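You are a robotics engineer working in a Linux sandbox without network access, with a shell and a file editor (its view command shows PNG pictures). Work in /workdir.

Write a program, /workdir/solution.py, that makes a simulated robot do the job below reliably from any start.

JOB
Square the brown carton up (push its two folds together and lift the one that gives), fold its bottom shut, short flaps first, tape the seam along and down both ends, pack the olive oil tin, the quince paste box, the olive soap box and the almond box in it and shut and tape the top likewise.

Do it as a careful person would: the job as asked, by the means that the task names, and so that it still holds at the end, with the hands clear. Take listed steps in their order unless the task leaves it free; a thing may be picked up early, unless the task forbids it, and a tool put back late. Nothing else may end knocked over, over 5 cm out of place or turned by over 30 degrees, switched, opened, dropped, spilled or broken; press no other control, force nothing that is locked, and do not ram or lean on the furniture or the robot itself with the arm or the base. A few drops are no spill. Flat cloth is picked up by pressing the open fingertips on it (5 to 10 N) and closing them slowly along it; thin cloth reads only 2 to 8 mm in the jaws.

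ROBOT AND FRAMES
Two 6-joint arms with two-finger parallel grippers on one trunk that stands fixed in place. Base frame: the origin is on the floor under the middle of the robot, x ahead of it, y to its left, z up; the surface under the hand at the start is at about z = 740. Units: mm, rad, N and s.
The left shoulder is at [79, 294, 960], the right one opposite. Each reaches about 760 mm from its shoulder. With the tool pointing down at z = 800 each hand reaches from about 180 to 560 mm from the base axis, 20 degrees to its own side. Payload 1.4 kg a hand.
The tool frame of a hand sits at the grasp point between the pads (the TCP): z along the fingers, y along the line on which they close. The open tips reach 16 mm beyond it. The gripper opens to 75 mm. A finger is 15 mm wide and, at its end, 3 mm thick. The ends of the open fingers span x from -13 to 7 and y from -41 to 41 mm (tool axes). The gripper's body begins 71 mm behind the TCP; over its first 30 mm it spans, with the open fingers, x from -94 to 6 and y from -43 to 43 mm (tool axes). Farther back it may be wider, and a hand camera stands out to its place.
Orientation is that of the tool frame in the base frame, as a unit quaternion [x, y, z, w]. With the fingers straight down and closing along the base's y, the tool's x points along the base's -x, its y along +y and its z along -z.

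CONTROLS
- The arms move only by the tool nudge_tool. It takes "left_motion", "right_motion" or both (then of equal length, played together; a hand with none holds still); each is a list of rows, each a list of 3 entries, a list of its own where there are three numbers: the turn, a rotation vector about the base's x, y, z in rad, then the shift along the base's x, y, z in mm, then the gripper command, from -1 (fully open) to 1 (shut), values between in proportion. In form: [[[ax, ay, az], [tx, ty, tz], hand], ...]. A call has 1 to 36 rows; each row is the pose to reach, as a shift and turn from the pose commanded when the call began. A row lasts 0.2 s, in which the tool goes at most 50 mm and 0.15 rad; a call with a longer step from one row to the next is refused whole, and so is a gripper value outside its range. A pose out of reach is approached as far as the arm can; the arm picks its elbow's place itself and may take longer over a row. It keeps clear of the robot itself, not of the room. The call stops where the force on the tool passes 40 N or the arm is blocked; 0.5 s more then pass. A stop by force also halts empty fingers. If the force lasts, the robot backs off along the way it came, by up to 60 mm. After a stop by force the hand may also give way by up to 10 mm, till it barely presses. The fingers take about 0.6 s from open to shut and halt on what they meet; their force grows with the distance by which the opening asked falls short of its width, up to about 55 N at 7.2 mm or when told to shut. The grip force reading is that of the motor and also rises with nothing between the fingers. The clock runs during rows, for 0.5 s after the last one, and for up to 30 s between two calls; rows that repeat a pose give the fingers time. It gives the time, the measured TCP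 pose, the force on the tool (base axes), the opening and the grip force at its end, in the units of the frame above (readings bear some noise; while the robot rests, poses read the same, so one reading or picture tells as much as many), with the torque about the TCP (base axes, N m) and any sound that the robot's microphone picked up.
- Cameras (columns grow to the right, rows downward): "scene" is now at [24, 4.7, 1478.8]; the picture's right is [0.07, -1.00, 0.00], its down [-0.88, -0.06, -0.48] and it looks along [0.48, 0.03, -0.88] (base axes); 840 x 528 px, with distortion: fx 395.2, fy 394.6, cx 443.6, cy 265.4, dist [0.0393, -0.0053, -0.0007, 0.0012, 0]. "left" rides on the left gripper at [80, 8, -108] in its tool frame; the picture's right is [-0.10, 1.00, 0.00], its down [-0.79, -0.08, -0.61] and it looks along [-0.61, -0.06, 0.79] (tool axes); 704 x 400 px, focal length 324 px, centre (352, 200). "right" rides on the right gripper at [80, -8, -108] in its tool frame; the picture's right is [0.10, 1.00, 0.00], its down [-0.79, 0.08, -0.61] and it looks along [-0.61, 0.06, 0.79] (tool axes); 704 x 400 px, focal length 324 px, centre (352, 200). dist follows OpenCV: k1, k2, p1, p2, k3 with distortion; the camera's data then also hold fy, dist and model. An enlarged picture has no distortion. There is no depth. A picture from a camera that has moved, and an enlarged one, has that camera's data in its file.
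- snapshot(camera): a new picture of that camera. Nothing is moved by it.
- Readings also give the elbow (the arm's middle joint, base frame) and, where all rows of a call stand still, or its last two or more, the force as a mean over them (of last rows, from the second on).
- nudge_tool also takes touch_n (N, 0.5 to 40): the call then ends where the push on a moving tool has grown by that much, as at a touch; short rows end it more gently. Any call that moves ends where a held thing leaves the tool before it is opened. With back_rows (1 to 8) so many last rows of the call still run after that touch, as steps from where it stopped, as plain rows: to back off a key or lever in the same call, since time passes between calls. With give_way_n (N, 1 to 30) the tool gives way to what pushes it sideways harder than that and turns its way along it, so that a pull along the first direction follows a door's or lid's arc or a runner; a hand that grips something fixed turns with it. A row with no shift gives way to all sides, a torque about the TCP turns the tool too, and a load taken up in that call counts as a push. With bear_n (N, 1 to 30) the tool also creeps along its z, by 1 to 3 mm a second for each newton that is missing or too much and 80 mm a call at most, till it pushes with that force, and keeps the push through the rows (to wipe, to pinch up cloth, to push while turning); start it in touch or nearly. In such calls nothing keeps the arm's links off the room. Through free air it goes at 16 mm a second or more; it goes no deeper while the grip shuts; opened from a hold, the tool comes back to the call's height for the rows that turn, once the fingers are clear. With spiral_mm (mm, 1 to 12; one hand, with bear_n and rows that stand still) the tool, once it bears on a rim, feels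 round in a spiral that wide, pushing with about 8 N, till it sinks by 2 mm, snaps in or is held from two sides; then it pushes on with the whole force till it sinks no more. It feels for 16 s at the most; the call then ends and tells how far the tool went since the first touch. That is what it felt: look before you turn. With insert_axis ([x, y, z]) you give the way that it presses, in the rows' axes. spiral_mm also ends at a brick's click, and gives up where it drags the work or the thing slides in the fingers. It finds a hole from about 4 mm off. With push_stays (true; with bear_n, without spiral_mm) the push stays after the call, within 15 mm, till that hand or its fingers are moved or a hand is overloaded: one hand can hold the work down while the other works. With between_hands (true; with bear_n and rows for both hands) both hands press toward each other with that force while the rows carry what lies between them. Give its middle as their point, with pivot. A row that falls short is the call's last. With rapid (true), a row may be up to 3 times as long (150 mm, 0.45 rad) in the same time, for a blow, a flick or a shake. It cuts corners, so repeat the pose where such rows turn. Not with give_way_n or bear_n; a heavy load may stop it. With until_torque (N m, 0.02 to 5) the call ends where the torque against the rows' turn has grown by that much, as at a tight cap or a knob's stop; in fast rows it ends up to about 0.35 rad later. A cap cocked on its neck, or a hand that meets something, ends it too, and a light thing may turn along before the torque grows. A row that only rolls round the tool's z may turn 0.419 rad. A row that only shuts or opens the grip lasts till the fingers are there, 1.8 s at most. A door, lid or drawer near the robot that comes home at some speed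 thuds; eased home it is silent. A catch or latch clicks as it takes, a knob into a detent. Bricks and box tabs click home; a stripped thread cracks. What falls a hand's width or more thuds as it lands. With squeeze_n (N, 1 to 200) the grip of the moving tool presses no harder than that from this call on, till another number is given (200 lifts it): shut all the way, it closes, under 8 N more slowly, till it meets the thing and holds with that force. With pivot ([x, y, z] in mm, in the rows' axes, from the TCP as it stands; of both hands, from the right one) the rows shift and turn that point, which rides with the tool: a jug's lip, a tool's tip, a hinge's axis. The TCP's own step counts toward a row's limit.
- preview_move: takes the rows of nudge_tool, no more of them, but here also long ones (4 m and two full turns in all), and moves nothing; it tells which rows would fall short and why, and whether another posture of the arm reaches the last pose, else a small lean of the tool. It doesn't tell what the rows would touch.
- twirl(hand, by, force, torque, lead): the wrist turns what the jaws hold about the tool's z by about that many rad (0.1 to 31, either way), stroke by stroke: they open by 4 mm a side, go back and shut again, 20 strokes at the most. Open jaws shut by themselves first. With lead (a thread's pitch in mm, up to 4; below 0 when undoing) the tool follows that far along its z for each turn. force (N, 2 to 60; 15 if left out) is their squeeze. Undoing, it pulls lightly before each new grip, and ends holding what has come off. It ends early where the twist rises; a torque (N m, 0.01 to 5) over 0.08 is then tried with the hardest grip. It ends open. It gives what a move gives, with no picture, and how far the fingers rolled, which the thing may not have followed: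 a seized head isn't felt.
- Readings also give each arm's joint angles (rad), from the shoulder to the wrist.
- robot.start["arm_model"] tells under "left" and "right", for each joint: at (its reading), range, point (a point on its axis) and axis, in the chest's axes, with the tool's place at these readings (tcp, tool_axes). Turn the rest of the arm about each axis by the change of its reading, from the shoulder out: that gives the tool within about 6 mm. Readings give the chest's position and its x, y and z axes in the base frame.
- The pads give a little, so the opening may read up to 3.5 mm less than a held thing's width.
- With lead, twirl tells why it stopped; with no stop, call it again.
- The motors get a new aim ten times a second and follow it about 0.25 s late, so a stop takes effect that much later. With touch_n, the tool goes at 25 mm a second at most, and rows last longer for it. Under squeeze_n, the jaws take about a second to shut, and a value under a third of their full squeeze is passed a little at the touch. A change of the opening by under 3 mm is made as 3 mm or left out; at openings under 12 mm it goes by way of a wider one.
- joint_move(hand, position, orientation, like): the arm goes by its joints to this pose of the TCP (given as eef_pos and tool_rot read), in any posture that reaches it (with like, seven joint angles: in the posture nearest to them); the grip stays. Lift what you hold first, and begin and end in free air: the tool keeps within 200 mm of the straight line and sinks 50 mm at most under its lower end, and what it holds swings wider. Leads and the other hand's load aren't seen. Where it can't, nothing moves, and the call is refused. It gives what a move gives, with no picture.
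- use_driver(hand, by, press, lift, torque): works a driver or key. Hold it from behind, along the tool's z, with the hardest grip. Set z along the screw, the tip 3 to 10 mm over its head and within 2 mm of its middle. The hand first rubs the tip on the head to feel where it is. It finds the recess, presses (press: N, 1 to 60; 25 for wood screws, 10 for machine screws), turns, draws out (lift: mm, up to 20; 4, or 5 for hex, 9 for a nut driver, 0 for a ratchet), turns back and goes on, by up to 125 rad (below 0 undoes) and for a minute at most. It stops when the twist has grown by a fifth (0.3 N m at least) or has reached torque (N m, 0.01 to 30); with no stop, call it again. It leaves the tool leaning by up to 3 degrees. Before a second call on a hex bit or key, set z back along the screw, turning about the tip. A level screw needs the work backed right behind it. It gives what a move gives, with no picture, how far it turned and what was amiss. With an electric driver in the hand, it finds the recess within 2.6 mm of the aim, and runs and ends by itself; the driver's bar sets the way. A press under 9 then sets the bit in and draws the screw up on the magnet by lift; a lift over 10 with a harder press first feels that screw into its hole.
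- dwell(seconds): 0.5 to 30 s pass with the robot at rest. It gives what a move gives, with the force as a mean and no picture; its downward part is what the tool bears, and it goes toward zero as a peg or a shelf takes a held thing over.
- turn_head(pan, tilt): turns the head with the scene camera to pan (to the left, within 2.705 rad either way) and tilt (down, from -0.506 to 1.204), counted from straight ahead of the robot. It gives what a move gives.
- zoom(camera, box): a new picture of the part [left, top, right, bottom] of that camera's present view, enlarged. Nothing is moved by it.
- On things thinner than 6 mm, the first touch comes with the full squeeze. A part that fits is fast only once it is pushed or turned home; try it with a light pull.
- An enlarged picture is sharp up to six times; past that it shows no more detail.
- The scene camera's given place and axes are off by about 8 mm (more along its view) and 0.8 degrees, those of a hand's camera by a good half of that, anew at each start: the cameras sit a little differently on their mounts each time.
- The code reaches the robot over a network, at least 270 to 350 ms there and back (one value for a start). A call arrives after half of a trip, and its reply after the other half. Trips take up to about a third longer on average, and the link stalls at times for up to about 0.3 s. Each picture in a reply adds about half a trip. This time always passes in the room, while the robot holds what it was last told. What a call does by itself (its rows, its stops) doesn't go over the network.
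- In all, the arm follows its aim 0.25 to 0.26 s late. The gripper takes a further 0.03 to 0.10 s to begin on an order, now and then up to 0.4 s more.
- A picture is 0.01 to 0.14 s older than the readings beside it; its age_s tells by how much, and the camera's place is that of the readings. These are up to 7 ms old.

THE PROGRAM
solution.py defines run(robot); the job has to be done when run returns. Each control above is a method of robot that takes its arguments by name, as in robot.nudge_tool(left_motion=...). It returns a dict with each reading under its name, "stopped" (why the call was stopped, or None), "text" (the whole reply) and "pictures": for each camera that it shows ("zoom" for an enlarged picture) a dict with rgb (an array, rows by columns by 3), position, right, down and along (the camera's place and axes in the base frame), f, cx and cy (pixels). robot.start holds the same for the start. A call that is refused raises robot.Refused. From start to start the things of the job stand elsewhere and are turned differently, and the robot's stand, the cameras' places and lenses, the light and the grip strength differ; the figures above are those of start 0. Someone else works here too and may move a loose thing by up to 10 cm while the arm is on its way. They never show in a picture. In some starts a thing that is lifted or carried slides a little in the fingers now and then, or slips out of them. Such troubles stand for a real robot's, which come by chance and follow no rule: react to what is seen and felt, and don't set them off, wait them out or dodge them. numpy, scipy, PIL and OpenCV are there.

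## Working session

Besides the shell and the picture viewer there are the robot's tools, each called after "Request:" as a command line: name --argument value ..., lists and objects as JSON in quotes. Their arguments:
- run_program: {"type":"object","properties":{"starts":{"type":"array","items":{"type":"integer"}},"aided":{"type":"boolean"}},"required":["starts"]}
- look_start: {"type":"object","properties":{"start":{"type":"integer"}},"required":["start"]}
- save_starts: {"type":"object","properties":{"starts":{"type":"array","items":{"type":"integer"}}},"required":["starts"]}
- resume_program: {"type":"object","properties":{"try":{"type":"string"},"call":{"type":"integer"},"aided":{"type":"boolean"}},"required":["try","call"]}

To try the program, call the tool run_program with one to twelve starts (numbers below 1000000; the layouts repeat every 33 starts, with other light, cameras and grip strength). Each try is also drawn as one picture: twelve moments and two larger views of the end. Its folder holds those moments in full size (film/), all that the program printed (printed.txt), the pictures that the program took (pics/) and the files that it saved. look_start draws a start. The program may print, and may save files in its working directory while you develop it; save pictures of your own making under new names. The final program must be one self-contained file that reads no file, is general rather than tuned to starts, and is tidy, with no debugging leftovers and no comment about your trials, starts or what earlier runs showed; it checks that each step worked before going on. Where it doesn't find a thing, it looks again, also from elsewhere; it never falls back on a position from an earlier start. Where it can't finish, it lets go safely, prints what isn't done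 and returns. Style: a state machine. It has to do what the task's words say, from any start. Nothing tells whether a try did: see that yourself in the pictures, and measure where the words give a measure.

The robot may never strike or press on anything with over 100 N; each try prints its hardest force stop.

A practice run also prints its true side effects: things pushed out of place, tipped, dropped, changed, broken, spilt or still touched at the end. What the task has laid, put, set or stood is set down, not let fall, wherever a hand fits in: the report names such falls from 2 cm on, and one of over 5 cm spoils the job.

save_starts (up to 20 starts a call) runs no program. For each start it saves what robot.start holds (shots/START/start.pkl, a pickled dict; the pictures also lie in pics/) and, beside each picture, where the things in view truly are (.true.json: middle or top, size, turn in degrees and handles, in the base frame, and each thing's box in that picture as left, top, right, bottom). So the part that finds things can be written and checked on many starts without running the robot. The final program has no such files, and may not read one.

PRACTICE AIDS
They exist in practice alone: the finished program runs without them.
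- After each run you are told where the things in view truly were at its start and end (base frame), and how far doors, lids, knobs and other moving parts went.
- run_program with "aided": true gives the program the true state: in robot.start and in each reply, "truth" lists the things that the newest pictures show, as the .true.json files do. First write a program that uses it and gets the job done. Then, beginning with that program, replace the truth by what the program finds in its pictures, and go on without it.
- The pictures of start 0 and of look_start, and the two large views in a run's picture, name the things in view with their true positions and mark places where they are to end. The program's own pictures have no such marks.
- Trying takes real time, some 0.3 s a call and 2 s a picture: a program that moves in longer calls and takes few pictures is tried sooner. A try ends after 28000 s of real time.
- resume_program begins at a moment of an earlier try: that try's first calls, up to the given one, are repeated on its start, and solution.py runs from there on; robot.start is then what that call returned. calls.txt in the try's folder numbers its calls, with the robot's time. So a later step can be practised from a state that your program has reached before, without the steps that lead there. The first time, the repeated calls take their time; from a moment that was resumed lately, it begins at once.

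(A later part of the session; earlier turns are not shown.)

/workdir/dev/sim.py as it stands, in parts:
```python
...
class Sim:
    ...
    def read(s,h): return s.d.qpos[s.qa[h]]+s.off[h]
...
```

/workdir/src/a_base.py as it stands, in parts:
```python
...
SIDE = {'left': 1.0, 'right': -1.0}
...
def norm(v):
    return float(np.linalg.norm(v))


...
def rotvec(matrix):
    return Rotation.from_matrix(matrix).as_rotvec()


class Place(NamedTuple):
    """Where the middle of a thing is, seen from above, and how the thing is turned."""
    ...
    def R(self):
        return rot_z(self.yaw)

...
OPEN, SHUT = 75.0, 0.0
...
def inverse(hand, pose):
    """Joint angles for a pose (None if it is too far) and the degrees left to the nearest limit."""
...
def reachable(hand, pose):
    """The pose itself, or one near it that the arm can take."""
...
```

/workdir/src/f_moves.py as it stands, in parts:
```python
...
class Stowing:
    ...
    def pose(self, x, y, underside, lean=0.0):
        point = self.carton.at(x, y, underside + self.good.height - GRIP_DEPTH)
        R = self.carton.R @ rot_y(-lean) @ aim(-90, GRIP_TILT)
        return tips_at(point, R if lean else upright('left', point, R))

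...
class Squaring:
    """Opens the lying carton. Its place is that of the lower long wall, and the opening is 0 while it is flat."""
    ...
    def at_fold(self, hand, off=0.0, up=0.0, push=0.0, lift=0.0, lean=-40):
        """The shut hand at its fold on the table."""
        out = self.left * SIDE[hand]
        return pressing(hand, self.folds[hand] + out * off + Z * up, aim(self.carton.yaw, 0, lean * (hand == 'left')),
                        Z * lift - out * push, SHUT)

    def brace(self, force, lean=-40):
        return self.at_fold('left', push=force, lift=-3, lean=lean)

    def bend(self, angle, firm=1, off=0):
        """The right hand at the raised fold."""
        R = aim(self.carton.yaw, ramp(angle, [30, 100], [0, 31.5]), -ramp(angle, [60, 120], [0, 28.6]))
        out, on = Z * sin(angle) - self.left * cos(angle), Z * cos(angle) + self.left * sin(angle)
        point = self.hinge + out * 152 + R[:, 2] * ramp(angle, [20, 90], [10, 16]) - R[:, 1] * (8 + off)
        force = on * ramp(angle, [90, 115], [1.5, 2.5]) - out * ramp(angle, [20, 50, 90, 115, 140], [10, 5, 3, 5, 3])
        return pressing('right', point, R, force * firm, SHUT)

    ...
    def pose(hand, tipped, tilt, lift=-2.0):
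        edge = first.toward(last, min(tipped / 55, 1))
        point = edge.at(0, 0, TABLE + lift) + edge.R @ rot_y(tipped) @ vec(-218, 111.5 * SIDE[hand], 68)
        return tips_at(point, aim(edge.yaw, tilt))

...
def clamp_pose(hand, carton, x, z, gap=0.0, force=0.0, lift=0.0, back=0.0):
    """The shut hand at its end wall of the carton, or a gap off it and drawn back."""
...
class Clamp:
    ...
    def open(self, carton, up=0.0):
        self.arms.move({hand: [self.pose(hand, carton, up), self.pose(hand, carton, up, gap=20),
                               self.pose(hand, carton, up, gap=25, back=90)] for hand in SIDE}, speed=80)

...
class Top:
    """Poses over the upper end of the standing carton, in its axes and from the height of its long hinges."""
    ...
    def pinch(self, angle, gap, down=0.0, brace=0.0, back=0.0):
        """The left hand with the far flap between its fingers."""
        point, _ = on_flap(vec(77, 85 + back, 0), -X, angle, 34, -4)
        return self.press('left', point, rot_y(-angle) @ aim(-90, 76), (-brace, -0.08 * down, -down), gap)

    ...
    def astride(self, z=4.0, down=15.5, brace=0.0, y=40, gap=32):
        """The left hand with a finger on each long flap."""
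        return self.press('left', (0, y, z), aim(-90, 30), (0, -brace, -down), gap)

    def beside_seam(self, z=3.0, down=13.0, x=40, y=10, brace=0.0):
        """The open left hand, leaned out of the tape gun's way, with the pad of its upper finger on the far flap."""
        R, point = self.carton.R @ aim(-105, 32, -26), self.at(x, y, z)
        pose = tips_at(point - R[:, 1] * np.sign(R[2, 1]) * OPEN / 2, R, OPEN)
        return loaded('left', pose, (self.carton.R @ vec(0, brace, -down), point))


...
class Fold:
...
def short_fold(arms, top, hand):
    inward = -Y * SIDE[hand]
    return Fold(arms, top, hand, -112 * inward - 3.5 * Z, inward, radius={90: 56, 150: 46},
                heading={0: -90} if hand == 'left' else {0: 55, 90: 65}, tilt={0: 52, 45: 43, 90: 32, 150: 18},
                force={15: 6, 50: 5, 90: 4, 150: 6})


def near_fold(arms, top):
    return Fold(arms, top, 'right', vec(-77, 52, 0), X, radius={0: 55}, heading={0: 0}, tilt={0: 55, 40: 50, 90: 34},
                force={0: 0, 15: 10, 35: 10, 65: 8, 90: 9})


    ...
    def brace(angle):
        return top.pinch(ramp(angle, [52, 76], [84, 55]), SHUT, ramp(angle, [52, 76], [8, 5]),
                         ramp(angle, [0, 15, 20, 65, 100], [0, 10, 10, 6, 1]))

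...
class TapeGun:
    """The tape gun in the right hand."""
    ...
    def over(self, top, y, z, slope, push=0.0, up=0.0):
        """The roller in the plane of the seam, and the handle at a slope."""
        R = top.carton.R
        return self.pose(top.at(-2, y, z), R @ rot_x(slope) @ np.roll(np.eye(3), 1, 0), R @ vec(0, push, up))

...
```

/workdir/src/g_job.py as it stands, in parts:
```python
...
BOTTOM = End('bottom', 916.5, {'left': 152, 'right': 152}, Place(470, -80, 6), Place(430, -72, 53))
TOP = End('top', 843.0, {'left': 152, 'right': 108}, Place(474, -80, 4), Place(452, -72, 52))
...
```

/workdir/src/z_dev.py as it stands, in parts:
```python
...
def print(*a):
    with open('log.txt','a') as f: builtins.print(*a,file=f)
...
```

```bash
cd /workdir; cat src/d_eyes.py src/e_plan.py src/z_dev.py; cat lg; cat sh; ls dev | head -100
```

```text
# ---------------------------------------------------------------------------------------------- cameras

GRAIN = Grid(950, 180, 500, -700, 2)
HEAD_TILT = 0.96


def matches(first, second):
    """The pixels at which two pictures show the same specks of the table."""
    level = GRAIN.level(TABLE)
    tops = [picture.sample(level).astype(np.float32) for picture in (first, second)]
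    logs = [np.log(top.mean(2) + 8) for top in tops]
    a, b = (np.clip(128 + 300 * (cv2.GaussianBlur(g, (0, 0), 1) - cv2.GaussianBlur(g, (0, 0), 6)), 0, 255)
            .astype(np.uint8) for g in logs)
    red, green, blue = np.moveaxis(tops[0], -1, 0)
    table = ((green > red * 1.12) & (blue > red * 1.05) & (green > blue * 0.95)).astype(np.float32)
    usable = cv2.blur(table, (17, 17)) > 0.8
    for picture in (first, second):
        usable &= picture.inside(picture.project(level), 15)
    specks = cv2.goodFeaturesToTrack(a, 400, 0.02, 6, mask=usable.astype(np.uint8), blockSize=7)
    if specks is None:
        raise Trouble('the table is not in sight')
    there, found, _ = cv2.calcOpticalFlowPyrLK(a, b, specks, None, winSize=(17, 17), maxLevel=2)
    back, again, _ = cv2.calcOpticalFlowPyrLK(b, a, there, None, winSize=(17, 17), maxLevel=2)
    good = (found & again).ravel().astype(bool) & (np.linalg.norm((back - specks)[:, 0], axis=1) < 0.3)
    return [picture.project(np.c_[GRAIN.point(pixels[good, 0]), np.full(good.sum(), TABLE)])
            for picture, pixels in ((first, specks), (second, there))]


def find_mount(first, others):
    """How the scene camera sits on the head, from pictures of the table with the head turned."""
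    pairs = [matches(first, other) for other in others]

    def misfit(mount):
        base = Picture(first.data, mount)
        errors = [(Picture(other.data, mount).project(base.on_level(here, TABLE)) - there).ravel()
                  for other, (here, there) in zip(others, pairs) if len(here)]
        return np.concatenate(errors + [0.3 * mount / vec(8, 8, 12, 1, 1, 1)])

    rough = least_squares(misfit, np.zeros(6), loss='soft_l1', f_scale=0.3).x
    return least_squares(misfit, rough, loss='cauchy', f_scale=0.3).x


class Eyes:
    """Takes pictures with the scene camera."""

    def __init__(self, robot):
        self.robot = robot
        self.mount = np.zeros(6)
        self.white = self.head = self.whole = self.box = self.last = None

    def picture(self, pan, tilt=HEAD_TILT):
        if self.head != (pan, tilt):
            self.robot.turn_head(pan=pan, tilt=tilt)
            self.head = pan, tilt
        self.whole = Picture(self.robot.snapshot(camera='scene')['pictures']['scene'], self.mount)
        return self.whole

    def calibrate(self):
        self.mount = np.zeros(6)
        *others, first = (self.picture(*head) for head in ((0.5, 1.07), (-0.5, 1.07), (0.0, 0.75), (0.0, 1.07)))
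        self.mount = find_mount(first, others)
        self.white = white_point(first)

    def view(self, pan=0.0):
        self.box, self.last = None, View(self.picture(pan).data, self.mount, self.white)
        return self.last

    def close_up(self, points, border=40):
        """An enlarged view that shows the points and some millimetres round them."""
        points = np.concatenate([points + shift for shift in block([-border] * 3, [border] * 3)])
        for pan in (0.0, np.radians(bearing(points.mean(0)))):
            if self.head != (pan, HEAD_TILT):
                self.picture(pan)
            pixels = self.whole.project(points)
            if self.whole.inside(pixels).all():
                break
        frame = vec(*self.whole.rgb.shape[1::-1])
        size = frame * np.clip(np.max(np.ptp(pixels, axis=0) / frame), 0.2, 1)
        low = np.clip((pixels.min(0) + pixels.max(0) - size) / 2, 0, frame - size)
        self.box = [int(value) for value in (*low, *(low + size))]
        return self.again()

    def again(self):
        """The last view, taken anew."""
        if not self.box:
            return self.view(self.head[0])
        self.last = View(self.robot.zoom(camera='scene', box=self.box)['pictures']['zoom'], self.mount, self.white)
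        return self.last


# ---------------------------------------------------------------------------------------------- making room

PACKING = Place(420, 12, 0)


class Patch(NamedTuple):
    """A rectangle on the table, or an array of them."""
    x: np.ndarray
    y: np.ndarray
    yaw: np.ndarray
    half_x: np.ndarray
    half_y: np.ndarray

    def extent(self, heading):
        return self.half_x * abs(cos(heading - self.yaw)) + self.half_y * abs(sin(heading - self.yaw))

    def gap(self, other):
        headings = (self.yaw, self.yaw + 90, other.yaw, other.yaw + 90)
        return np.max(np.broadcast_arrays(*(abs((other.x - self.x) * cos(h) + (other.y - self.y) * sin(h))
                                            - self.extent(h) - other.extent(h) for h in headings)), 0)

    def clear_of(self, others, room):
        return np.all([self.gap(other) > room for other in others], 0)


def good_patch(good, place):
    return Patch(*place, good.length / 2 + 2, good.width / 2)


def flat_patch(place):
    return Patch(*place, 126, 187)


def next_good(goods):
    """The first of them in the order of packing."""
    return min(goods, key=GOODS.index)


def left_reach(place):
    return np.hypot(place.x - SHOULDER['left'][0], place.y - SHOULDER['left'][1])


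class Shift(NamedTuple):
    """One good is to be carried or, where the fingers can't take it, dragged to a place."""
    good: Good
    goal: Place
    carried: bool


class Parking:
    """Plans how the goods get out of the way of the work, to where the left hand can take them for packing.

    Its tests take a place or an array of places, and some millimetres to spare.
    """

    def __init__(self, corner, work, carton, tall):
        self.corner, self.carton, self.tall = corner, carton, tall
        self.work_area = [Patch(500, -320, 0, 500, 500), Patch(work.x - 5, work.y, 0, 105, 295)] if work else []
        self.rng = np.random.default_rng(0)
        self.shifts, self.expected = [], {}

    def parked(self, good, place, spare=0):
        return good_patch(good, place).clear_of(self.work_area, spare)

    def graspable(self, good, place, others, spare=0):
        reach = left_reach(place)
        return ((reach > 230 + spare) & (reach < 510 - spare) & Patch(*place, 36, 48).clear_of(others, spare)
                & Patch(*place, 105, 70).clear_of(self.tall, spare))

    def packable(self, good, place, others, spare=0):
        carton = Patch(*PACKING, HALF_WIDE, HALF_LONG + 5)
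        return self.graspable(good, place, others, spare) & Patch(*place, 105, 70).clear_of([carton], spare)

    def rim(self, good, place):
        """How far the middle half of a good is from the table's edges."""
        patch = good_patch(good, place)
        return np.minimum(place.x - self.corner[0] - patch.extent(0) / 2, self.corner[1] - place.y - patch.extent(90) / 2)

    def draggable(self, good, start, goal, others):
        way = np.degrees(np.arctan2(goal.y - start.y, goal.x - start.x))
        patch = good_patch(good, start)
        length = np.hypot(goal.x - start.x, goal.y - start.y) + patch.extent(way)
        lane = Patch(start.x + cos(way) * length / 2, start.y + sin(way) * length / 2, way, length / 2,
                     np.maximum(patch.extent(way + 90), good_patch(good, goal).extent(way + 90)))
        return lane.clear_of(others + [self.carton], 2) & (left_reach(goal) > 260) & (left_reach(goal) < 680)

    @staticmethod
    def others(good, places):
        return [good_patch(other, place) for other, place in places.items() if other != good]

    def some_shift(self, good, places, count=400):
        """A shift of a good to a place that is picked by chance among the useful ones."""
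        start, others = places[good], self.others(good, places)
        carried = bool(self.graspable(good, start, others)) and self.rng.random() < 0.85
        x, y = self.rng.uniform(self.corner[0], 700, count), self.rng.uniform(-50, self.corner[1], count)
        swing = np.degrees(np.arctan2(y - SHOULDER['left'][1], x - SHOULDER['left'][0])) - outward('left', start.xy)
        goals = Place(x, y, self.rng.choice([90, 90, 90, 0, 45, 135], count) if carried else start.yaw + swing)
        spare = 6 if carried else 14
        graspable = self.graspable(good, goals, others, spare)
        rim = self.rim(good, goals)
        possible = ((rim > 18) & good_patch(good, goals).clear_of(others + [self.carton], 6 + spare)
                    & (graspable if carried else self.draggable(good, start, goals, others)))
        worth = (2 * self.parked(good, goals, spare) + 0.8 * graspable + 0.4 * self.packable(good, goals, others, spare)
                 + self.rng.uniform(0, 0.5) * rise(rim, 20, 70) + self.rng.normal(0, 0.002, 2) @ np.array(goals[:2]))
        if not possible.any():
            return None
        best = np.argmax(np.where(possible, worth, -np.inf))
        return Shift(good, Place(*(float(values[best]) for values in goals)), carried)

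    def unready(self, places, spare=0):
        """The goods that are in the way, or the next one to be packed if it can't be taken."""
        first = next_good(places)
        return ([good for good, place in places.items() if not self.parked(good, place, spare)]
                or [first][:not self.packable(first, places[first], self.others(first, places), spare)])

    def later_shifts(self, places):
        places, count = dict(places), 0
        for good in [good for good in GOODS if good in places]:
            count += not self.packable(good, places[good], self.others(good, places), 3)
            del places[good]
        return count

    def plan(self, places, tries=150):
        """The shortest series of shifts that was found."""
        best, lowest = None, np.inf
        for attempt in range(8 * tries):
            now, shifts, cost = dict(places), [], 0.0
            while (unready := self.unready(now, 5)) and cost + len(unready) < min(lowest, 14):
                choice = unready if self.rng.random() < 0.85 else list(now)
                shift = self.some_shift(choice[self.rng.integers(len(choice))], now)
                if shift:
                    cost += ((1 if shift.carried else 1.2) + norm(shift.goal.xy - now[shift.good].xy) / 2000
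                             + 0.5 * rise(self.rim(shift.good, shift.goal), 60, 20))
                    now[shift.good] = shift.goal
                    shifts.append(shift)
                elif self.rng.random() < 0.2:
                    break
            if not unready and (cost := cost + 1.2 * self.later_shifts(now)) < lowest:
                best, lowest = shifts, cost
            if best is not None and attempt >= tries:
                return best
        raise Trouble('there is no room to put the goods aside')

    def next_shift(self, places):
        """What to do next, or None if all is ready. A plan is kept as long as the goods lie as it expects."""
        if not self.unready(places):
            return None
        if not (self.shifts and all(place.near(self.expected[good], 10, 12) for good, place in places.items())):
            self.shifts, self.expected = self.plan(places), dict(places)
        shift = self.shifts.pop(0)
        self.expected[shift.good] = shift.goal
        return shift


def flat_route(start, goal, far, right):
    """Places that lead the flat carton toward a goal, with its edges kept short of `far` and left of `right`."""
    goal = goal._replace(yaw=start.yaw + np.clip(goal.yaw - start.yaw, -48, 48))
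    route = [start.toward(goal, share) for share in np.linspace(0.15, 1, 7)]
    return [Place(min(place.x, far - flat_patch(place).extent(0)), max(place.y, right + flat_patch(place).extent(90)),
                  place.yaw) for place in route]


import sys, builtins, pickle, json, io, traceback
np.set_printoptions(suppress=True,precision=1,linewidth=200)
def print(*a):
    with open('log.txt','a') as f: builtins.print(*a,file=f)
class Spy:
    def __init__(s,robot): s._r=robot; s.start=robot.start; s.Refused=robot.Refused; s.n=0; s.truth={}; s.tag=''; s.t=0; s.job=None; s.all={}
    def __getattr__(s,name):
        f=getattr(s._r,name)
        def call(**k):
            s.n+=1; r=f(**k); s.t=r.get('t',s.t)
            if name in('snapshot','zoom'):
                tr=r.get('truth',[]); tr=tr if isinstance(tr,list) else tr.get('things',[])
                s.truth={t['name']:t for t in tr}; s.all.update(s.truth); j=s.job
                with open('shots.jsonl','a') as o: o.write(json.dumps(dict(n=s.n,tag=s.tag,end=j.end.name,mount=j.eyes.mount.tolist(),white=None if j.eyes.white is None else j.eyes.white.tolist(),truth=s.truth,carton=j.carton and list(map(float,j.carton)),poses={h:[j.arms.pose(h).p.tolist(),j.arms.pose(h).R.tolist()] for h in SIDE}))+'\n')
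            elif name!='turn_head':
                ex=[l[:110] if 'reach' not in l else l[:260] for l in r['text'].split('\n') if l and not l.startswith(('stops so','t:','left_','right_','chest','head pan','left joints','right joints'))]
                if ex: print('   >>',s.n,*ex)
            return r
        return call
class P_(pickle.Pickler):
    def persistent_id(s,o):
        if isinstance(o,Spy): return 'spy'
        if isinstance(o,type) and globals().get(o.__name__) is o and o.__module__==__name__: return o.__name__
        if o is BOTTOM: return 'BOTTOM'
        if o is TOP: return 'TOP'
def true_carton(T):
    f=T.get('brown carton')
    if not f: return None
    p=Place(*f['centre'][:2],wrap(f['yaw']+90)); z=f['centre'][2]
    w=rot_z(p.yaw)@X; p=p._replace(yaw=wrap(p.yaw,180))
    if z<760: return Place(p.x,p.y,wrap(f['yaw']+90)) if abs(f['tilt'])<45 and 'flat' in T else p
    if z>880: return p
    return p.shifted(76.7 if z>840 else -76.7,0)
def flaps(T): return ' '.join(''.join(w[0] for w in n.split()[2:])+f"={t['now']:.0f}" for n,t in sorted(T.items()) if 'now' in t and 'carton' in n)
class Dev(Job):
    same=0
    def step(s,state):
        spy=s.arms.robot; spy.tag=state
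        with open(f'state_{spy.n}.pkl','wb') as f: P_(f).dump((state,s.__dict__,spy.all))
        print(f'[{spy.n} t{spy.t:.0f}]',state)
        if STOP and STOP==state+(':'+s.end.name)*(':' in STOP) and spy.n>RESUME[1]: s.rest(); s.eyes.close_up(np.concatenate(placed(s.carton,s.shape))); print('   ',true_carton(spy.truth) and vec(*true_carton(spy.truth)),flaps(spy.truth)); return 'done'
        s.same=s.same+1 if getattr(s,'prev',0)==(state,len(s.goods)) else 0; s.prev=state,len(s.goods)
        if s.same>(12 if state=='clear' else 5): raise ValueError('loop')
        if s.resumed: state,s.resumed=s.resumed,None; return state
        return super().step(state)
    def let_go(s):
        super().let_go(); s.troubles=getattr(s,'troubles',0)+1
        if s.troubles>=TROUBLES: s.eyes.view(); raise ValueError('troubles')
    def search(s,name,finder,least,around=None):
        def f(v):
            r=finder(v); s.grade=r[0]
            if r[0]<=least: print('    low grade',name,round(r[0],2),r[1] and vec(*r[1]))
            return r
        return super().search(name,f,least,around)
    def cmp(s,name,est,tr,extra='',always=True,per=180):
        if tr is None: print('   ',name,vec(*est),'no truth'); return est
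        e=vec(est.x-tr.x,est.y-tr.y,wrap(est.yaw-tr.yaw,per)); bad=norm(e[:2])>8 or abs(e[2])>5
        if always or bad: print('   ',name,vec(*tr).round(),'err',e,f'g{s.grade:.2f}',extra,'BAD'*bool(bad))
        return tr if FIX and (norm(e[:2])>10 or abs(e[2])>8) else est
    def see_flat(s):
        super().see_flat(); t=s.arms.robot.truth.get('brown carton')
        s.carton=s.cmp('flat',s.carton,t and Place(*t['centre'][:2],t['yaw']).shifted(75,0,90),per=360)
    def see_good(s,g,view=None):
        s.grade=0; super().see_good(g,view); t=s.arms.robot.truth.get(g.name)
        if t: s.goods[g]=s.cmp(g.name,s.goods[g],Place(*t['centre'][:2],t['yaw']),f"tilt{t['tilt']}",False)
    def see_carton(s,*a):
        v=super().see_carton(*a); T=s.arms.robot.truth; s.carton=s.cmp('carton',s.carton,true_carton(T),f"{v if len(v) else ''} t{T.get('brown carton',{}).get('tilt')} {flaps(T)}"); return v
    def on_its_side(s,o):
        v=super().on_its_side(o); T=s.arms.robot.truth; print('    side' if v else '    not side',vec(*s.carton).round(),f'g{s.grade:.2f}',T.get('brown carton',{}).get('centre'),true_carton(T) and vec(*true_carton(T)).round()); return v
    def see_gun(s):
        super().see_gun(); t=s.arms.robot.truth.get('green tape gun')
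        s.cmp('gun',s.gun_place.shifted(141,-51,-180),t and Place(*t['centre'][:2],t['yaw']),f"tilt{t and t['tilt']}")
    def shift_good(s,sh):
        print('    shift',sh.good.name,'carry' if sh.carried else 'drag',vec(*s.goods[sh.good]).round(),vec(*sh.goal).round()); super().shift_good(sh)
    def approach(s,*a,**k):
        r=super().approach(*a,**k)
        if not r: print('    moved!',s.arms.robot.n)
        return r
    def true_roller(s):
        r,G=s.gun.felt(); g=s.arms.robot.truth.get('green tape gun')
        if not g: return None
        psi=bearing(G[:,2])+90; t=rot_z(psi)@X; d=vec(*g['handles'][0])-g['centre']; al=bearing((d@t,d[2]))+8.7
        G2=rot(t,90-g['tilt'])@rot_z(psi-90)@rot_x(al)@np.roll(np.eye(3),1,0); true=vec(*g['centre'])-G2@vec(137,55,0)
        print('    roller off',(true-r)@s.carton.R,'slope',round(al),'tilt',g['tilt']); return true
    def see_roller(s):
        r=super().see_roller(); t=s.true_roller()
        if r is None: print('    no roller')
        elif t is not None:
            e=r-t; ray=unit(t-s.eyes.last.eye); print('    roller err',e@s.carton.R,'across',(e-ray*(e@ray))@s.carton.R)
        return r
def run(robot):
    spy=Spy(robot)
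    if RESUME[0]:
        class U(pickle.Unpickler):
            def persistent_load(s,k): return spy if k=='spy' else globals()[k]
        state,d,spy.all=U(open(f'{RESUME[0]}/state_{RESUME[1]}.pkl','rb')).load(); job=Dev.__new__(Dev); job.__dict__={**Job(spy).__dict__,**d}; job.resumed=RESUME[2] or state; job.arms.__dict__.pop('heard',0); job.arms.sounds=set(); job.gun.grip=job.gun.grip if job.gun.held() else GUN_GRIP; spy.n=RESUME[1]
    else: job=Dev(spy); job.resumed=None
    spy.job=job
    try: job.run()
    except Exception: print(traceback.format_exc()[-(600,60)[isinstance(sys.exc_info()[1],ValueError)]:])
#!/bin/bash
# lg run [lines] : condensed log
for d in /workdir/runs/$1*; do echo "== $(basename $d)"; python3 - $d/log.txt ${2:-200} "${3:-}" <<'P'
import sys,re
out=[];prev=None
for l in open(sys.argv[1]):
    l=l.rstrip()
    if re.search(r'heard: rip(, rip)*$',l) or '^^^' in l or not l.strip(): continue
    if l.startswith('  T ') or l.startswith('    gun') and 'BAD' not in l: continue
    if l.startswith('    gun') and 'BAD' not in l or 'roller err' in l: continue
    l=re.sub(r'out of reach, approached as far as the arm can: row \d+ \(','OOR(',l); l=re.sub(r'\(hand on something outside\).*|\(the readings.*| and [\d.]+ rad\)|\(1 is at the shoulder\)','',l)
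    if 'BAD' not in l: l=re.sub(r'err \[.*?\] |t90|\b(r|l|b)w=\d+','',l)
    l=re.sub(r'\s+',' ',l).replace('[ ','[').replace('. ',' ').replace('.]',']').replace('carton [','[')
    k=re.sub(r'[\d.]+','',l)
    if k==prev and 'OOR' in l: continue
    prev=k
    if re.match(r'\w+: ',l): l='!! '+l[:60]
    if l.startswith('[') : out.append(re.sub(r' t\d+\]',']',l))
    elif out: out[-1]+=' |'+l[:150]
if sys.argv[3]: out=[o for o in out if re.search(sys.argv[3],o)]
print('\n'.join(o[:330] for o in out[-int(sys.argv[2]):]))
P
done
#!/usr/bin/env python3
# sh run cols width call...   montage of the pictures of these calls (fN: film frame; run:call switches the run)
import sys,glob; sys.path.insert(0,'/workdir/dev')
from h import *
r=sys.argv[1]; ims=[]
for c in sys.argv[4:]:
    if ':' in c: r,c=c.split(':')
    if c[0]=='f': fs=[(sorted(glob.glob(f'/workdir/runs/{r}*/film/*'))[int(c[1:])],c)]
    else:
        a,_,b=c.partition('-'); fs=[(s['file'],f"{s['run'][9:]} {s['n']} {s['tag']}") for s in shots(r) if int(a)<=s['n']<=int(b or a)]
    for f,t in fs:
        im=np.array(Image.open(f).convert('RGB')); w=int(sys.argv[3]); ims.append(label(cv2.resize(im,(w,im.shape[0]*w//im.shape[1]),interpolation=cv2.INTER_AREA),t))
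save(ims,int(sys.argv[2]))
camerr.py
col.py
dry.py
dtrace.py
e1.py
e2.py
e3.py
e4.py
e5.py
ed.py
fake.py
ftrace.py
g.py
g1.py
guard.py
h.py
head.py
k1.py
kin.py
lay.py
lib.py
lookend.py
many.py
p.py
peek.py
plan.txt
reach1.py
scan.py
scenes.pkl
sim.py
strace.py
sweep.py
t.py
t1.py
t2.py
t_cage.py
t_cal.py
t_card.py
t_col.py
t_false.py
t_find.py
t_good.py
t_gun.py
t_hue.py
t_k.py
t_lean.py
t_mask.py
t_plan.py
t_reach.py
t_roller.py
t_spot.py
t_stow.py
t_sun.py
t_top.py
th.py
tips.py
tp.py
tp2.py
trace.py
tstep.py
ttrace.py
vis.py
x.py
x_slip.py
```

```bash
cd /workdir; cp -r src src_bak18; ./lg 156_start65 25; ./lg 156_start73 22; cat dev/ftrace.py; cat ft
```

```text
== 156_start65
[322] turn_over | not side [420 -64 57] g0.94 [375.0, -126.0, 866.0] [418 -62 56]
[334] turn_over | not side [450 -38 10] g0.95 [374.0, -50.0, 866.0] [450 -37 10]
[343] turn_over | side [414 -43 8] g0.96 [416.0, -42.0, 895.0] [416 -42 9]
[345] turn_upright | side [413 -43 8] g0.96 [416.0, -42.0, 895.0] [416 -42 9]
[353] turn_upright | side [444 -2 0] g0.92 [447.0, -2.0, 895.0] [447 -2 0]
[362] turn_upright | not side [486 -9 1] g0.90 [565.0, -3.0, 792.0] [488 -4 1]
[364] pack | [488 -4 1] g0.90 
[373 9] pack | [429 18 0] g0.90 ltf=-0 | olive oil tin [383 267 90] err [0.1 -6 9 ] g0.78 tilt0 BAD
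[383] stow
[391] pack | [427 19 0] g0.90 ltf=-0 
[401] stow
[409] pack | [429 19 0] g0.90 ltf=-0  | shift olive soap box drag [604 254 93] [550 252 92]
[420] pack | [429 19 0] g0.90 ltf=-0
[430] stow
[441] pack | [429 19 0] g0.90 ltf=-1 | shift almond box drag [706 277 123] [552 239 118]
[452] pack | [429 19 0] g0.90 ltf=-1
[466] stow
[474] pack | [429 19 0] g0.79 ltf=-1
[476] fold_short | [429 19 0] g0.79 ltf=-1
[486] fold_short | [470 -72 4] g0.82 
[501] fold_long | [470 -72 4] g0.85 [-2.9]  | >> 512 stopped in row 3 (left hand): the arm was blocked; the commanded pose is now the measured one |!! fold_long: stopped in row 3 (left hand): the arm was blocked
[517] fold_long | [477 -73 6] g0.76 [48.7]  | >> 527 stopped in row 3 (left hand): the arm was blocked; the commanded pose is now the measured one |!! fold_long: stopped in row 3 (left hand): the arm was blocked
[532] fold_long | [482 -76 7] g0.75 [36]  | >> 541 stopped in row 7 (left hand): the arm was blocked; the commanded pose is now the measured one |!! fold_long: stopped in row 7 (left hand): the arm was blocked
[546] fold_long | [486 -87 6] g0.76 [50.4]  | >> 556 stopped in row 3 (left hand): the arm was blocked; the commanded pose is now the measured one |!! fold_long: stopped in row 3 (left hand): the arm was blocked
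[561] fold_long | [492 -86 7] g0.76 [49.6]  | >> 570 stopped in row 7 (left hand): the arm was blocked; the commanded pose is now the measured one |!! fold_long: stopped in row 7 (left hand): the arm was blocked |!! ValueError: troubles
== 156_start73
[253] turn_over | side [432 -43 11] g0.95 [433.0, -43.0, 895.0] [433 -43 11]
[255] turn_upright | side [432 -43 11] g0.94 [433.0, -43.0, 895.0] [433 -43 11]
[263] turn_upright | not side [459 -13 -0] g0.89 [535.0, -10.0, 792.0] [458 -9 -1]
[265] pack | [458 -9 -1] g0.89 
[274] pack | [422 21 1] g0.89 ltf=-0 | low grade olive oil tin 0.44 [558.9 273.6 0 ] |!! pack: the fingers do not get past the olive oil tin
[290] pack | [422 21 1] g0.89 ltf=-0 | low grade olive oil tin 0.44 [558.9 273.6 0 ]
[300] stow
[308] pack | [420 21 1] g0.88 ltf=-0
[318] stow
[326] pack | [423 19 2] g0.88 ltf=-0 | shift olive soap box drag [691 251 88] [553 262 89]
[337] pack | [423 19 2] g0.88 ltf=-0
[347] stow
[358] pack | [423 19 2] g0.87 ltf=-0
[368] stow
[376 7] pack | [423 19 2] g0.78 ltf=-0
[378] fold_short | [423 19 2] g0.78 ltf=-0
[387] fold_short | [467 -69 5] g0.80 rtf=0
[402] fold_long | [467 -69 5] g0.86 [-2.5]  | >> 414 stopped in row 3 (left hand): the arm was blocked; the commanded pose is now the measured one |!! fold_long: stopped in row 3 (left hand): the arm was blocked
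[419] fold_long | [472 -68 6] g0.78 [49.6]  | >> 429 stopped in row 3 (left hand): the arm was blocked; the commanded pose is now the measured one |!! fold_long: stopped in row 3 (left hand): the arm was blocked
[434] fold_long | [478 -65 6] g0.78 [49.6]  | >> 444 stopped in row 3 (left hand): the arm was blocked; the commanded pose is now the measured one |!! fold_long: stopped in row 3 (left hand): the arm was blocked
[449] fold_long | [482 -63 7] g0.78 [50]  | >> 459 stopped in row 3 (left hand): the arm was blocked; the commanded pose is now the measured one |!! fold_long: stopped in row 3 (left hand): the arm was blocked
[464] fold_long | [489 -61 7] g0.79 [49.1]  | >> 474 stopped in row 3 (left hand): the arm was blocked; the commanded pose is now the measured one |!! fold_long: stopped in row 3 (left hand): the arm was blocked |!! ValueError: troubles
_am=Arms.move
def _m(s,paths,*a,**k):
    try: _am(s,paths,*a,**k)
    finally:
      if s.robot.tag in DT:
        j=s.robot.job; n=s.robot.n; s.robot.snapshot(camera='scene') if SNAP=='scene' else s.robot.zoom(camera='scene',box=j.eyes.box); T=s.robot.truth; c=true_carton(T) or j.carton
        print('  F',n,vec(*c).round(),f"t{T.get('brown carton',{}).get('tilt')}",flaps(T),*[f"{h[0].upper()} {(c.local(s.pose(h).tips)-Z*j.end.hinge).round()} lag{(s.lag(h)@c.R).round()} F{(s.force(h)@c.R).round()} g{s.gap(h)}" for h in SIDE])
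Arms.move=_m
DT=('fold_long',); SNAP='zoom'
_ff=Fold.follows
def _f(s,a):
    r=_ff(s,a); print('     ',s.hand,a,vec(*s.felt()).round(),round(s.further),round(s.harder,1)); return r
Fold.follows=_f
DT=('fold_short','fold_long')
_fc=Fold.check
def _c(s,a):
    print('      check',s.hand,vec(*s.felt()).round()); _fc(s,a)
Fold.check=_c
#!/bin/bash
for d in /workdir/runs/$1*; do echo "== $(basename $d)"; grep -v -E 'heard|survey' $d/log.txt | tail -${2:-60} | sed 's/  */ /g; s/\. / /g; s/\.\]/]/g; s/\[ /[/g; s/[lrb]w=[0-9]* //g; s/ t90//; s/ g0.0//g' | sed "${3:-s/[lrbf]tf=-*[0-9] //g}" | cut -c1-200; done
```

```bash
cd /workdir; TR=1 ./dv take_gun 156_start65 501; cat dev/ftrace.py >> solution.py; python3 -m py_compile solution.py
```

```text
(no output)
```

Request:
resume_program --try "156_start65" --call 501 --aided true

```text
start 65: the program ran to its end; ended at 1268 s after 44 calls; force stops 0; side effects: none; picture: runs/157_start65/film.png
truly, at the start (base frame, mm): olive oil tin middle [464.0, -78.0, 759.0], turned 112.0 degrees; brown carton inside top [461.0, -337.0, 818.0], turned -84.0 degrees; quince paste box middle [546.0, 96.0, 756.0], turned 123.0 degrees; olive soap box middle [573.0, -81.0, 755.0], turned 63.0 degrees; almond box middle [676.0, -72.0, 759.0], turned 2.0 degrees; brown carton left bottom flap middle [417.0, -306.0, 748.0], turned to 0.0 degrees (shut 90.0, open 0.0); brown carton front bottom flap middle [417.0, -341.0, 742.0], turned to 0.0 degrees (shut 90.0, open 0.0); brown carton left wall middle [502.0, -297.0, 748.0], turned to 2.0 degrees (shut 90.0, open 0.0); brown carton back bottom flap middle [432.0, -490.0, 751.0], turned to 0.0 degrees (shut 90.0, open 0.0); brown carton back wall middle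 [521.0, -481.0, 751.0], turned to 178.0 degrees (shut 90.0, open 0.0); spindle block middle [500.0, 688.0, 755.0], turned -90.0 degrees; brown carton left top flap middle [586.0, -289.0, 748.0], turned to 0.0 degrees (shut 90.0, open 0.0); brown carton front top flap middle [594.0, -323.0, 742.0], turned to 0.0 degrees (shut 90.0, open 0.0)
truly, at the end (base frame, mm): brown carton middle [547.0, -68.0, 792.0], turned -86.0 degrees; olive oil tin middle [430.0, -94.0, 766.0], turned 98.0 degrees; brown carton inside top [470.0, -73.0, 748.0], turned -86.0 degrees; quince paste box middle [510.0, -97.0, 762.0], turned 95.0 degrees; olive soap box middle [431.0, -101.0, 800.0], turned 97.0 degrees; almond box middle [509.0, -91.0, 797.0], turned -85.0 degrees; spindle block middle [500.0, 688.0, 755.0], turned -90.0 degrees; steel press disc middle [660.0, 696.0, 806.0], turned 0.0 degrees
truly, parts that move: brown carton left bottom flap turns from 90 (shut) to 0 (open) degrees: 0 at the start, -1 to 162.2 on the way, 89.7 at the end; brown carton front bottom flap turns from 90 (shut) to 0 (open) degrees: 0 at the start, -2.4 to 90.5 on the way, 90 at the end; brown carton left wall turns from 90 (shut) to 0 (open) degrees: 2 at the start, 2 to 135 on the way, 87.5 at the end; brown carton back bottom flap turns from 90 (shut) to 0 (open) degrees: 0 at the start, -2.7 to 90.3 on the way, 90 at the end; brown carton back wall turns from 90 (shut) to 0 (open) degrees: 178 at the start, 45 to 178 on the way, 92.5 at the end; brown carton left top flap turns from 90 (shut) to 0 (open) degrees: 0 at the start, -0.7 to 161.8 on the way, 94.5 at the end; brown carton front top flap turns from 90 (shut) to 0 (open) degrees: 0 at the start, -1.3 to 82 on the way, 47.2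 at the end; brown carton back top flap turns from 90 (shut) to 0 (open) degrees: 0 at the start, -0.2 to 90.3 on the way, 49.2 at the end
```

```bash
cd /workdir; ./ft 157 40 's/x/x/'
```

```text
== 157_start65
[501 t0] fold_long
 F 502 [470 -72 4] L [-107 597 151] lag[-4 1 1] F[2 2 1] R [-225 -470 150] lag[-3 -0 2] F[1 -0 0]
 carton [470 -72 4] err [-1.5 -2.8 1.1] g0.85 [-2.9] 
 F 505 [470 -72 4] bbf=90 btf=0 ftf=-1 lbf=90 ltf=95 rbf=90 rtf=59 L [72 153 36] lag[0 -4 -2] F[-1 1 -0] g49.9 R [-21 -69 46] lag[1 3 -1] F[1 0 2]
 F 508 [470 -72 4] bbf=90 btf=0 ftf=-1 lbf=90 ltf=94 rbf=90 rtf=60 L [73 86 38] lag[1 -2 -4] F[-3 3 1] g49.9 R [-20 -68 25] lag[-1 2 -5] F[-0 -1 2]
 F 510 [470 -72 4] bbf=90 btf=0 ftf=-0 lbf=90 ltf=94 rbf=90 rtf=60 L [75 86 39] lag[-2 -2 -5] F[0 1 2] g2.6 R [-20 -67 25] lag[-1 2 -5] F[-1 -0 3]
 F 512 [470 -72 4] bbf=90 btf=0 fbf=90 ftf=-0 lbf=90 ltf=94 rtf=95 L [75 86 36] lag[-16 8 -47] F[1 2 8] g2.6 R [-16 -64 -4] lag[-9 -4 -16] F[2 -1 3]
 F 514 [470 -72 4] bbf=90 btf=0 fbf=90 ftf=82 lbf=90 ltf=94 rtf=95 L [37 86 5] lag[-22 7 -83] F[-4 7 12] g2.6 R [-16 -65 -4] lag[-8 -4 -16] F[1 1 3]
 F 516 [470 -73 4] bbf=90 btf=0 fbf=90 ftf=82 lbf=90 ltf=94 rtf=89 L [37 87 5] lag[-22 7 -83] F[-4 7 12] g2.6 R [-113 43 53] lag[5 5 2] F[-1 -3 -0]
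 F 518 [470 -73 4] bbf=90 btf=5 fbf=90 ftf=82 lbf=90 ltf=95 rtf=89 L [34 85 5] lag[-52 -6 -88] F[1 6 14] g2.6 R [-64 46 68] lag[11 3 6] F[-3 -2 -0]
 F 520 [470 -73 4] bbf=90 btf=13 fbf=90 ftf=82 lbf=90 ltf=95 rtf=89 L [33 84 4] lag[-67 -12 -89] F[4 6 12] g2.6 R [-53 46 67] lag[15 1 9] F[-5 -2 0]
 right 18 [25 72] -9 0.0
 F 522 [470 -73 4] bbf=90 btf=20 fbf=90 ftf=82 lbf=90 ltf=96 rtf=89 L [33 84 5] lag[-64 -11 -89] F[4 7 13] g2.6 R [-44 46 64] lag[7 -1 -8] F[-6 -2 4]
 right 28 [33 73] -15 0.0
 F 524 [470 -73 4] bbf=90 btf=30 fbf=90 ftf=82 lbf=90 ltf=96 rtf=89 L [34 84 5] lag[-59 -9 -89] F[2 6 12] g2.6 R [-34 47 58] lag[-9 -4 -24] F[-5 -2 5]
 right 40 [42 74] -15 0.0
 F 526 [470 -73 4] bbf=90 btf=37 fbf=90 ftf=82 lbf=90 ltf=96 rtf=89 L [34 85 5] lag[-54 -7 -88] F[0 6 13] g2.6 R [-29 48 49] lag[-17 -8 -32] F[-4 -2 6]
 right 52 [50 71] -15 0.0
 F 528 [470 -73 4] bbf=90 btf=44 fbf=90 ftf=71 lbf=90 ltf=94 rtf=89 L [37 85 13] lag[-46 -6 -65] F[3 4 6] g2.6 R [-30 50 39] lag[-21 -12 -37] F[-2 -2 7]
 right 64 [56 63] -15 0.0
 F 530 [470 -73 4] bbf=90 btf=58 fbf=90 ftf=57 lbf=90 ltf=94 L [41 85 22] lag[-36 -3 -52] F[3 4 5] g2.6 R [-26 51 27] lag[-33 -16 -42] F[-1 -1 7]
 right 76 [68 60] -15 1.3
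 F 532 [470 -73 4] bbf=90 btf=60 fbf=90 ftf=57 lbf=90 ltf=94 L [41 85 22] lag[-36 -3 -52] F[2 4 4] g2.6 R [-27 51 23] lag[-35 -18 -42] F[-1 -2 7]
 right 76 [70 57] -15 1.3
 F 534 [470 -73 4] bbf=90 btf=72 fbf=90 ftf=56 lbf=90 ltf=94 rtf=89 L [42 85 23] lag[-27 -0 -49] F[0 4 4] g2.6 R [-28 51 12] lag[-45 -22 -47] F[1 -1 7]
 right 88 [80 53] -13 1.3
 F 536 [470 -73 4] bbf=90 btf=90 fbf=90 ftf=56 lbf=90 ltf=94 rtf=90 L [43 86 23] lag[-19 3 -46] F[-2 3 4] g2.6 R [-31 51 -2] lag[-55 -24 -45] F[3 -1 7]
 check right [97 49]
 F 538 [470 -73 4] bbf=90 btf=49 fbf=90 ftf=47 lbf=90 ltf=94 rtf=89 L [48 86 29] lag[-2 -1 -13] F[-2 3 2] g2.6 R [-83 50 80] lag[0 -1 1] F[0 -1 -1]
 F 540 [470 -73 4] bbf=90 btf=49 fbf=90 ftf=47 lbf=90 ltf=94 rtf=89 L [47 86 24] lag[2 -2 -0] F[0 0 -0] g29.4 R [-83 50 80] lag[0 -1 1] F[1 -0 -0]
 F 542 [470 -73 4] bbf=90 btf=49 fbf=90 ftf=47 lbf=90 ltf=94 rtf=89 L [48 144 20] lag[-0 0 4] F[2 -1 -1] g29.4 R [-83 50 80] lag[1 -1 1] F[2 1 -1]
[543 t1261] take_gun
 [470.5 -73.4 4 ] 
Done.
```

```bash
cd /workdir; cat dev/h.py | head -40; cat dev/ed.py; cat > dev/t_defl.py <<'E'
exec(open('/workdir/dev/allsrc.py').read())
_l=loaded
def loaded(hand,pose,*loads):
    r=_l(hand,pose,*loads); p=reachable(hand,pose); q0=inverse(hand,p)[0]; q1=inverse(hand,r)[0]
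    print('   ',hand,'dq',None if q1 is None else np.radians(q1-q0).round(2),'rot %.2f'%norm(rotvec(r.R@p.R.T)),'lag %.0f'%norm(r.p-p.p)); return r
for end in (BOTTOM,TOP):
    print(end.name)
    top=Top(end.folding,end.hinge)
    print('pinch'); top.pinch(84,SHUT,8); top.pinch(84,SHUT,8,10); top.pinch(84,SHUT,8,6);top.pinch(84,SHUT,7,6)
    print('near'); n=near_fold(None,top)
    for h in (0,5):
        n.harder=h
        for a in (15,35,65,100): n.pose(a,1)
    print('short')
    for hand in SIDE:
        n=short_fold(None,top,hand); n.harder=5
        for a in (15,50,90,150): n.pose(a,1)
    top=Top(end.taping,end.hinge)
    print('astride'); top.astride(); top.astride(brace=4); top.beside_seam(brace=7)
E
cat > dev/allsrc.py <<'E'
exec(''.join(open(f'/workdir/src/{n}.py').read() for n in 'a_base b_pic c_find d_eyes e_plan f_moves g_job'.split()))
np.set_printoptions(suppress=True,precision=2,linewidth=200)
E
python3 dev/t_defl.py
```

```text
import sys,json,glob,os,re,time,importlib
sys.path.insert(0,'/workdir')
import numpy as np, cv2
from PIL import Image
np.set_printoptions(suppress=True,precision=1,linewidth=170)
def src(*parts):
    g=sys._getframe(1).f_globals
    for p in parts: exec(compile(open(f'/workdir/src/{p}.py').read(),f'/workdir/src/{p}.py','exec'),g)
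def load(path):
    p=json.load(open(path.replace('.png','.json'))); p['rgb']=np.array(Image.open(path).convert('RGB')); return p
def save(ims,cols=3,name='/workdir/m.png',w=None):
    if w: ims=[cv2.resize(i,(w,int(i.shape[0]*w/i.shape[1])),interpolation=cv2.INTER_AREA) for i in ims]
    ims=[np.dstack([i]*3) if i.ndim==2 else i for i in ims]
    H=max(i.shape[0] for i in ims);W=max(i.shape[1] for i in ims)
    M=np.zeros((H*((len(ims)+cols-1)//cols),W*cols,3),np.uint8)
    for k,i in enumerate(ims): M[k//cols*H:k//cols*H+i.shape[0],k%cols*W:k%cols*W+i.shape[1]]=i
    Image.fromarray(M).save(name)
def label(im,t,at=(3,12)):
    im=np.ascontiguousarray(im); cv2.putText(im,str(t),at,0,0.42,(0,0,0),3); cv2.putText(im,str(t),at,0,0.42,(255,255,0),1); return im
def layout(i):
    o={}
    for f in sorted(glob.glob(f'/workdir/shots/{i%33}/pics/*.true.json')):
        for x in json.load(open(f))['things']: o[x['name']]=x
    return o
def shots(run):
    out=[]
    for d in sorted(glob.glob(f'/workdir/runs/{run}*')):
        if not os.path.exists(d+'/shots.jsonl'): continue
        S=[json.loads(l) for l in open(d+'/shots.jsonl')]; F=sorted(glob.glob(d+'/pics/*.png'),key=lambda f:int(os.path.basename(f).split('_')[0]))[-len(S):]
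        for s,f in zip(S,F): s['file']=f; s['run']=os.path.basename(d); out.append(s)
    return out
def sub(f,*pairs):
    p=f'/workdir/src/{f}.py'; s=open(p).read()
    for a,b in zip(pairs[::2],pairs[1::2]):
        if isinstance(a,tuple):
            i=s.index(a[0]); j=s.index(a[1],i) if a[1] else len(s); s=s[:i]+b+s[j:]
        else:
            assert a in s,(f,a); s=s.replace(a,b)
    open(p,'w').write(s)
bottom
pinch
    left dq [ 0.    0.05  0.03  0.18 -0.    0.04] rot 0.29 lag 77
    left dq [ 0.05  0.05  0.06  0.19 -0.17  0.04] rot 0.40 lag 105
    left dq [ 0.03  0.05  0.05  0.19 -0.1   0.04] rot 0.34 lag 91
    left dq [ 0.03  0.05  0.04  0.17 -0.1   0.03] rot 0.31 lag 83
near
    right dq [-0.03  0.01 -0.01 -0.11  0.06  0.  ] rot 0.14 lag 34
    right dq [-0.02  0.02  0.   -0.07  0.03  0.  ] rot 0.07 lag 18
    right dq [-0.01  0.04  0.02  0.02 -0.   -0.  ] rot 0.07 lag 27
    right dq [ 0.    0.05  0.04  0.11 -0.04 -0.  ] rot 0.21 lag 59
    right dq [-0.04  0.02 -0.02 -0.17  0.08  0.  ] rot 0.20 lag 48
    right dq [-0.04  0.04  0.01 -0.09  0.05  0.  ] rot 0.09 lag 26
    right dq [-0.02  0.06  0.04  0.03 -0.   -0.  ] rot 0.13 lag 46
    right dq [ 0.01  0.08  0.07  0.17 -0.06 -0.  ] rot 0.32 lag 90
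short
    left dq [ 0.05  0.01 -0.01 -0.1  -0.1   0.  ] rot 0.16 lag 42
    left dq [ 0.03  0.04  0.02 -0.03 -0.03  0.  ] rot 0.06 lag 29
    left dq [ 0.    0.06  0.04  0.06  0.04 -0.  ] rot 0.16 lag 48
    left dq [-0.04  0.04  0.04  0.18  0.14 -0.  ] rot 0.29 lag 75
    right dq [ 0.06  0.01  0.01  0.03 -0.15  0.03] rot 0.20 lag 51
    right dq [ 0.03  0.03  0.03  0.04 -0.06  0.01] rot 0.14 lag 39
    right dq [-0.    0.05  0.03  0.05  0.04 -0.  ] rot 0.14 lag 41
    right dq [-0.05  0.03  0.03  0.06  0.18 -0.02] rot 0.22 lag 60
astride
    left dq [-0.    0.09  0.07  0.14 -0.01 -0.  ] rot 0.29 lag 86
    left dq [-0.    0.09  0.05  0.04 -0.   -0.  ] rot 0.18 lag 65
    left dq [ 0.    0.08  0.07  0.19  0.14 -0.06] rot 0.34 lag 94
top
pinch
    left dq [ 0.    0.05  0.03  0.18 -0.    0.04] rot 0.28 lag 73
    left dq [ 0.04  0.06  0.06  0.19 -0.17  0.04] rot 0.40 lag 107
    left dq [ 0.03  0.06  0.04  0.18 -0.1   0.04] rot 0.34 lag 91
    left dq [ 0.03  0.05  0.04  0.16 -0.1   0.03] rot 0.31 lag 83
near
    right dq [-0.03  0.   -0.02 -0.11  0.06  0.  ] rot 0.15 lag 37
    right dq [-0.02  0.02 -0.   -0.06  0.04  0.  ] rot 0.07 lag 19
    right dq [-0.01  0.03  0.02  0.02 -0.   -0.  ] rot 0.07 lag 26
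    right dq [ 0.    0.05  0.04  0.11 -0.04 -0.  ] rot 0.21 lag 62
    right dq [-0.04  0.01 -0.03 -0.16  0.09  0.  ] rot 0.22 lag 54
    right dq [-0.04  0.03 -0.   -0.09  0.05  0.  ] rot 0.10 lag 26
    right dq [-0.02  0.06  0.03  0.03 -0.01 -0.  ] rot 0.12 lag 44
    right dq [ 0.01  0.08  0.06  0.17 -0.07 -0.  ] rot 0.32 lag 96
short
    left dq [ 0.05  0.01 -0.01 -0.09 -0.11  0.  ] rot 0.17 lag 44
    left dq [ 0.03  0.04  0.01 -0.03 -0.04  0.  ] rot 0.06 lag 28
    left dq [-0.    0.06  0.03  0.06  0.04 -0.  ] rot 0.15 lag 51
    left dq [-0.05  0.04  0.04  0.17  0.14 -0.  ] rot 0.30 lag 81
    right dq [ 0.06  0.01  0.01  0.02 -0.15  0.03] rot 0.20 lag 51
    right dq [ 0.03  0.03  0.02  0.04 -0.06  0.01] rot 0.13 lag 40
    right dq [ 0.    0.05  0.03  0.05  0.04 -0.  ] rot 0.14 lag 44
    right dq [-0.05  0.03  0.03  0.07  0.18 -0.02] rot 0.22 lag 63
astride
    left dq [-0.    0.09  0.06  0.14 -0.01 -0.  ] rot 0.30 lag 94
    left dq [-0.    0.09  0.05  0.04 -0.   -0.  ] rot 0.18 lag 67
    left dq [ 0.    0.09  0.07  0.18  0.14 -0.06] rot 0.34 lag 103
```

```bash
cd /workdir; cat > dev/t_defl2.py <<'E'
exec(open('/workdir/dev/allsrc.py').read())
_l=loaded
def loaded(hand,pose,*loads):
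    r=_l(hand,pose,*loads); p=reachable(hand,pose); q0=inverse(hand,p)[0]; q1=inverse(hand,r)[0]
    print('   ',hand,'dq',None if q1 is None else np.radians(q1-q0).round(2),'rot %.2f'%norm(rotvec(r.R@p.R.T)),'lag %.0f'%norm(r.p-p.p)); return r
s=Squaring(None,Place(500,-80,0),0); print('square'); s.brace(24); s.at_fold('right',push=24); s.at_fold('right',up=35,push=24,lift=2); s.bend(22)
g=TapeGun(None)
for end in (BOTTOM,TOP):
    top=Top(end.taping,end.hinge); print(end.name)
    for a in [(-127,-56,88,7.5),(-65,14,80,1,-11),(10,14,60,1.5,-11),(70,14,46,2,-11),(131,-9,34,-10.5),(131,-60,58,-10.5)]: g.over(top,*a)
print('clamp')
for h in SIDE: clamp_pose(h,Place(430,-72,53),-50,860,force=12); clamp_pose(h,Place(460,-40,10),-50,860,force=12)
E
python3 dev/t_defl2.py
```

```text
square
    left dq [ 0.13 -0.   -0.02 -0.15 -0.25  0.07] rot 0.32 lag 104
    right dq [ 0.13  0.01  0.01  0.05 -0.44  0.11] rot 0.44 lag 134
    right dq [ 0.13 -0.01  0.    0.06 -0.44  0.11] rot 0.44 lag 135
    right dq [ 0.05  0.01  0.01  0.01 -0.17  0.04] rot 0.18 lag 54
bottom
    right dq [ 0.04 -0.02  0.    0.1  -0.17  0.17] rot 0.31 lag 60
    right dq [ 0.01  0.04  0.04  0.14 -0.    0.02] rot 0.22 lag 60
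    right dq [ 0.01  0.03  0.04  0.16 -0.04  0.1 ] rot 0.27 lag 74
    right dq [ 0.01  0.03  0.03  0.09 -0.07  0.15] rot 0.18 lag 52
    right dq [-0.05 -0.01  0.    0.07  0.2  -0.2 ] rot 0.35 lag 60
    right dq [-0.05 -0.02 -0.01  0.01  0.22 -0.25] rot 0.36 lag 68
top
    right dq [ 0.04 -0.01  0.01  0.1  -0.17  0.17] rot 0.31 lag 61
    right dq [ 0.01  0.04  0.04  0.14 -0.    0.02] rot 0.22 lag 63
    right dq [ 0.01  0.04  0.04  0.17 -0.04  0.1 ] rot 0.27 lag 77
    right dq [ 0.01  0.03  0.03  0.1  -0.07  0.15] rot 0.19 lag 54
    right dq [-0.05 -0.01  0.01  0.05  0.2  -0.2 ] rot 0.34 lag 61
    right dq [-0.05 -0.01 -0.   -0.01  0.22 -0.25] rot 0.35 lag 69
clamp
    left dq [-0.02 -0.02 -0.05 -0.2   0.08 -0.03] rot 0.29 lag 84
    left dq [ 0.04 -0.01 -0.03 -0.11 -0.11  0.01] rot 0.20 lag 48
    right dq [ 0.05  0.01  0.03  0.2  -0.06  0.04] rot 0.29 lag 59
    right dq [ 0.06  0.    0.01  0.03 -0.18  0.03] rot 0.22 lag 53
```

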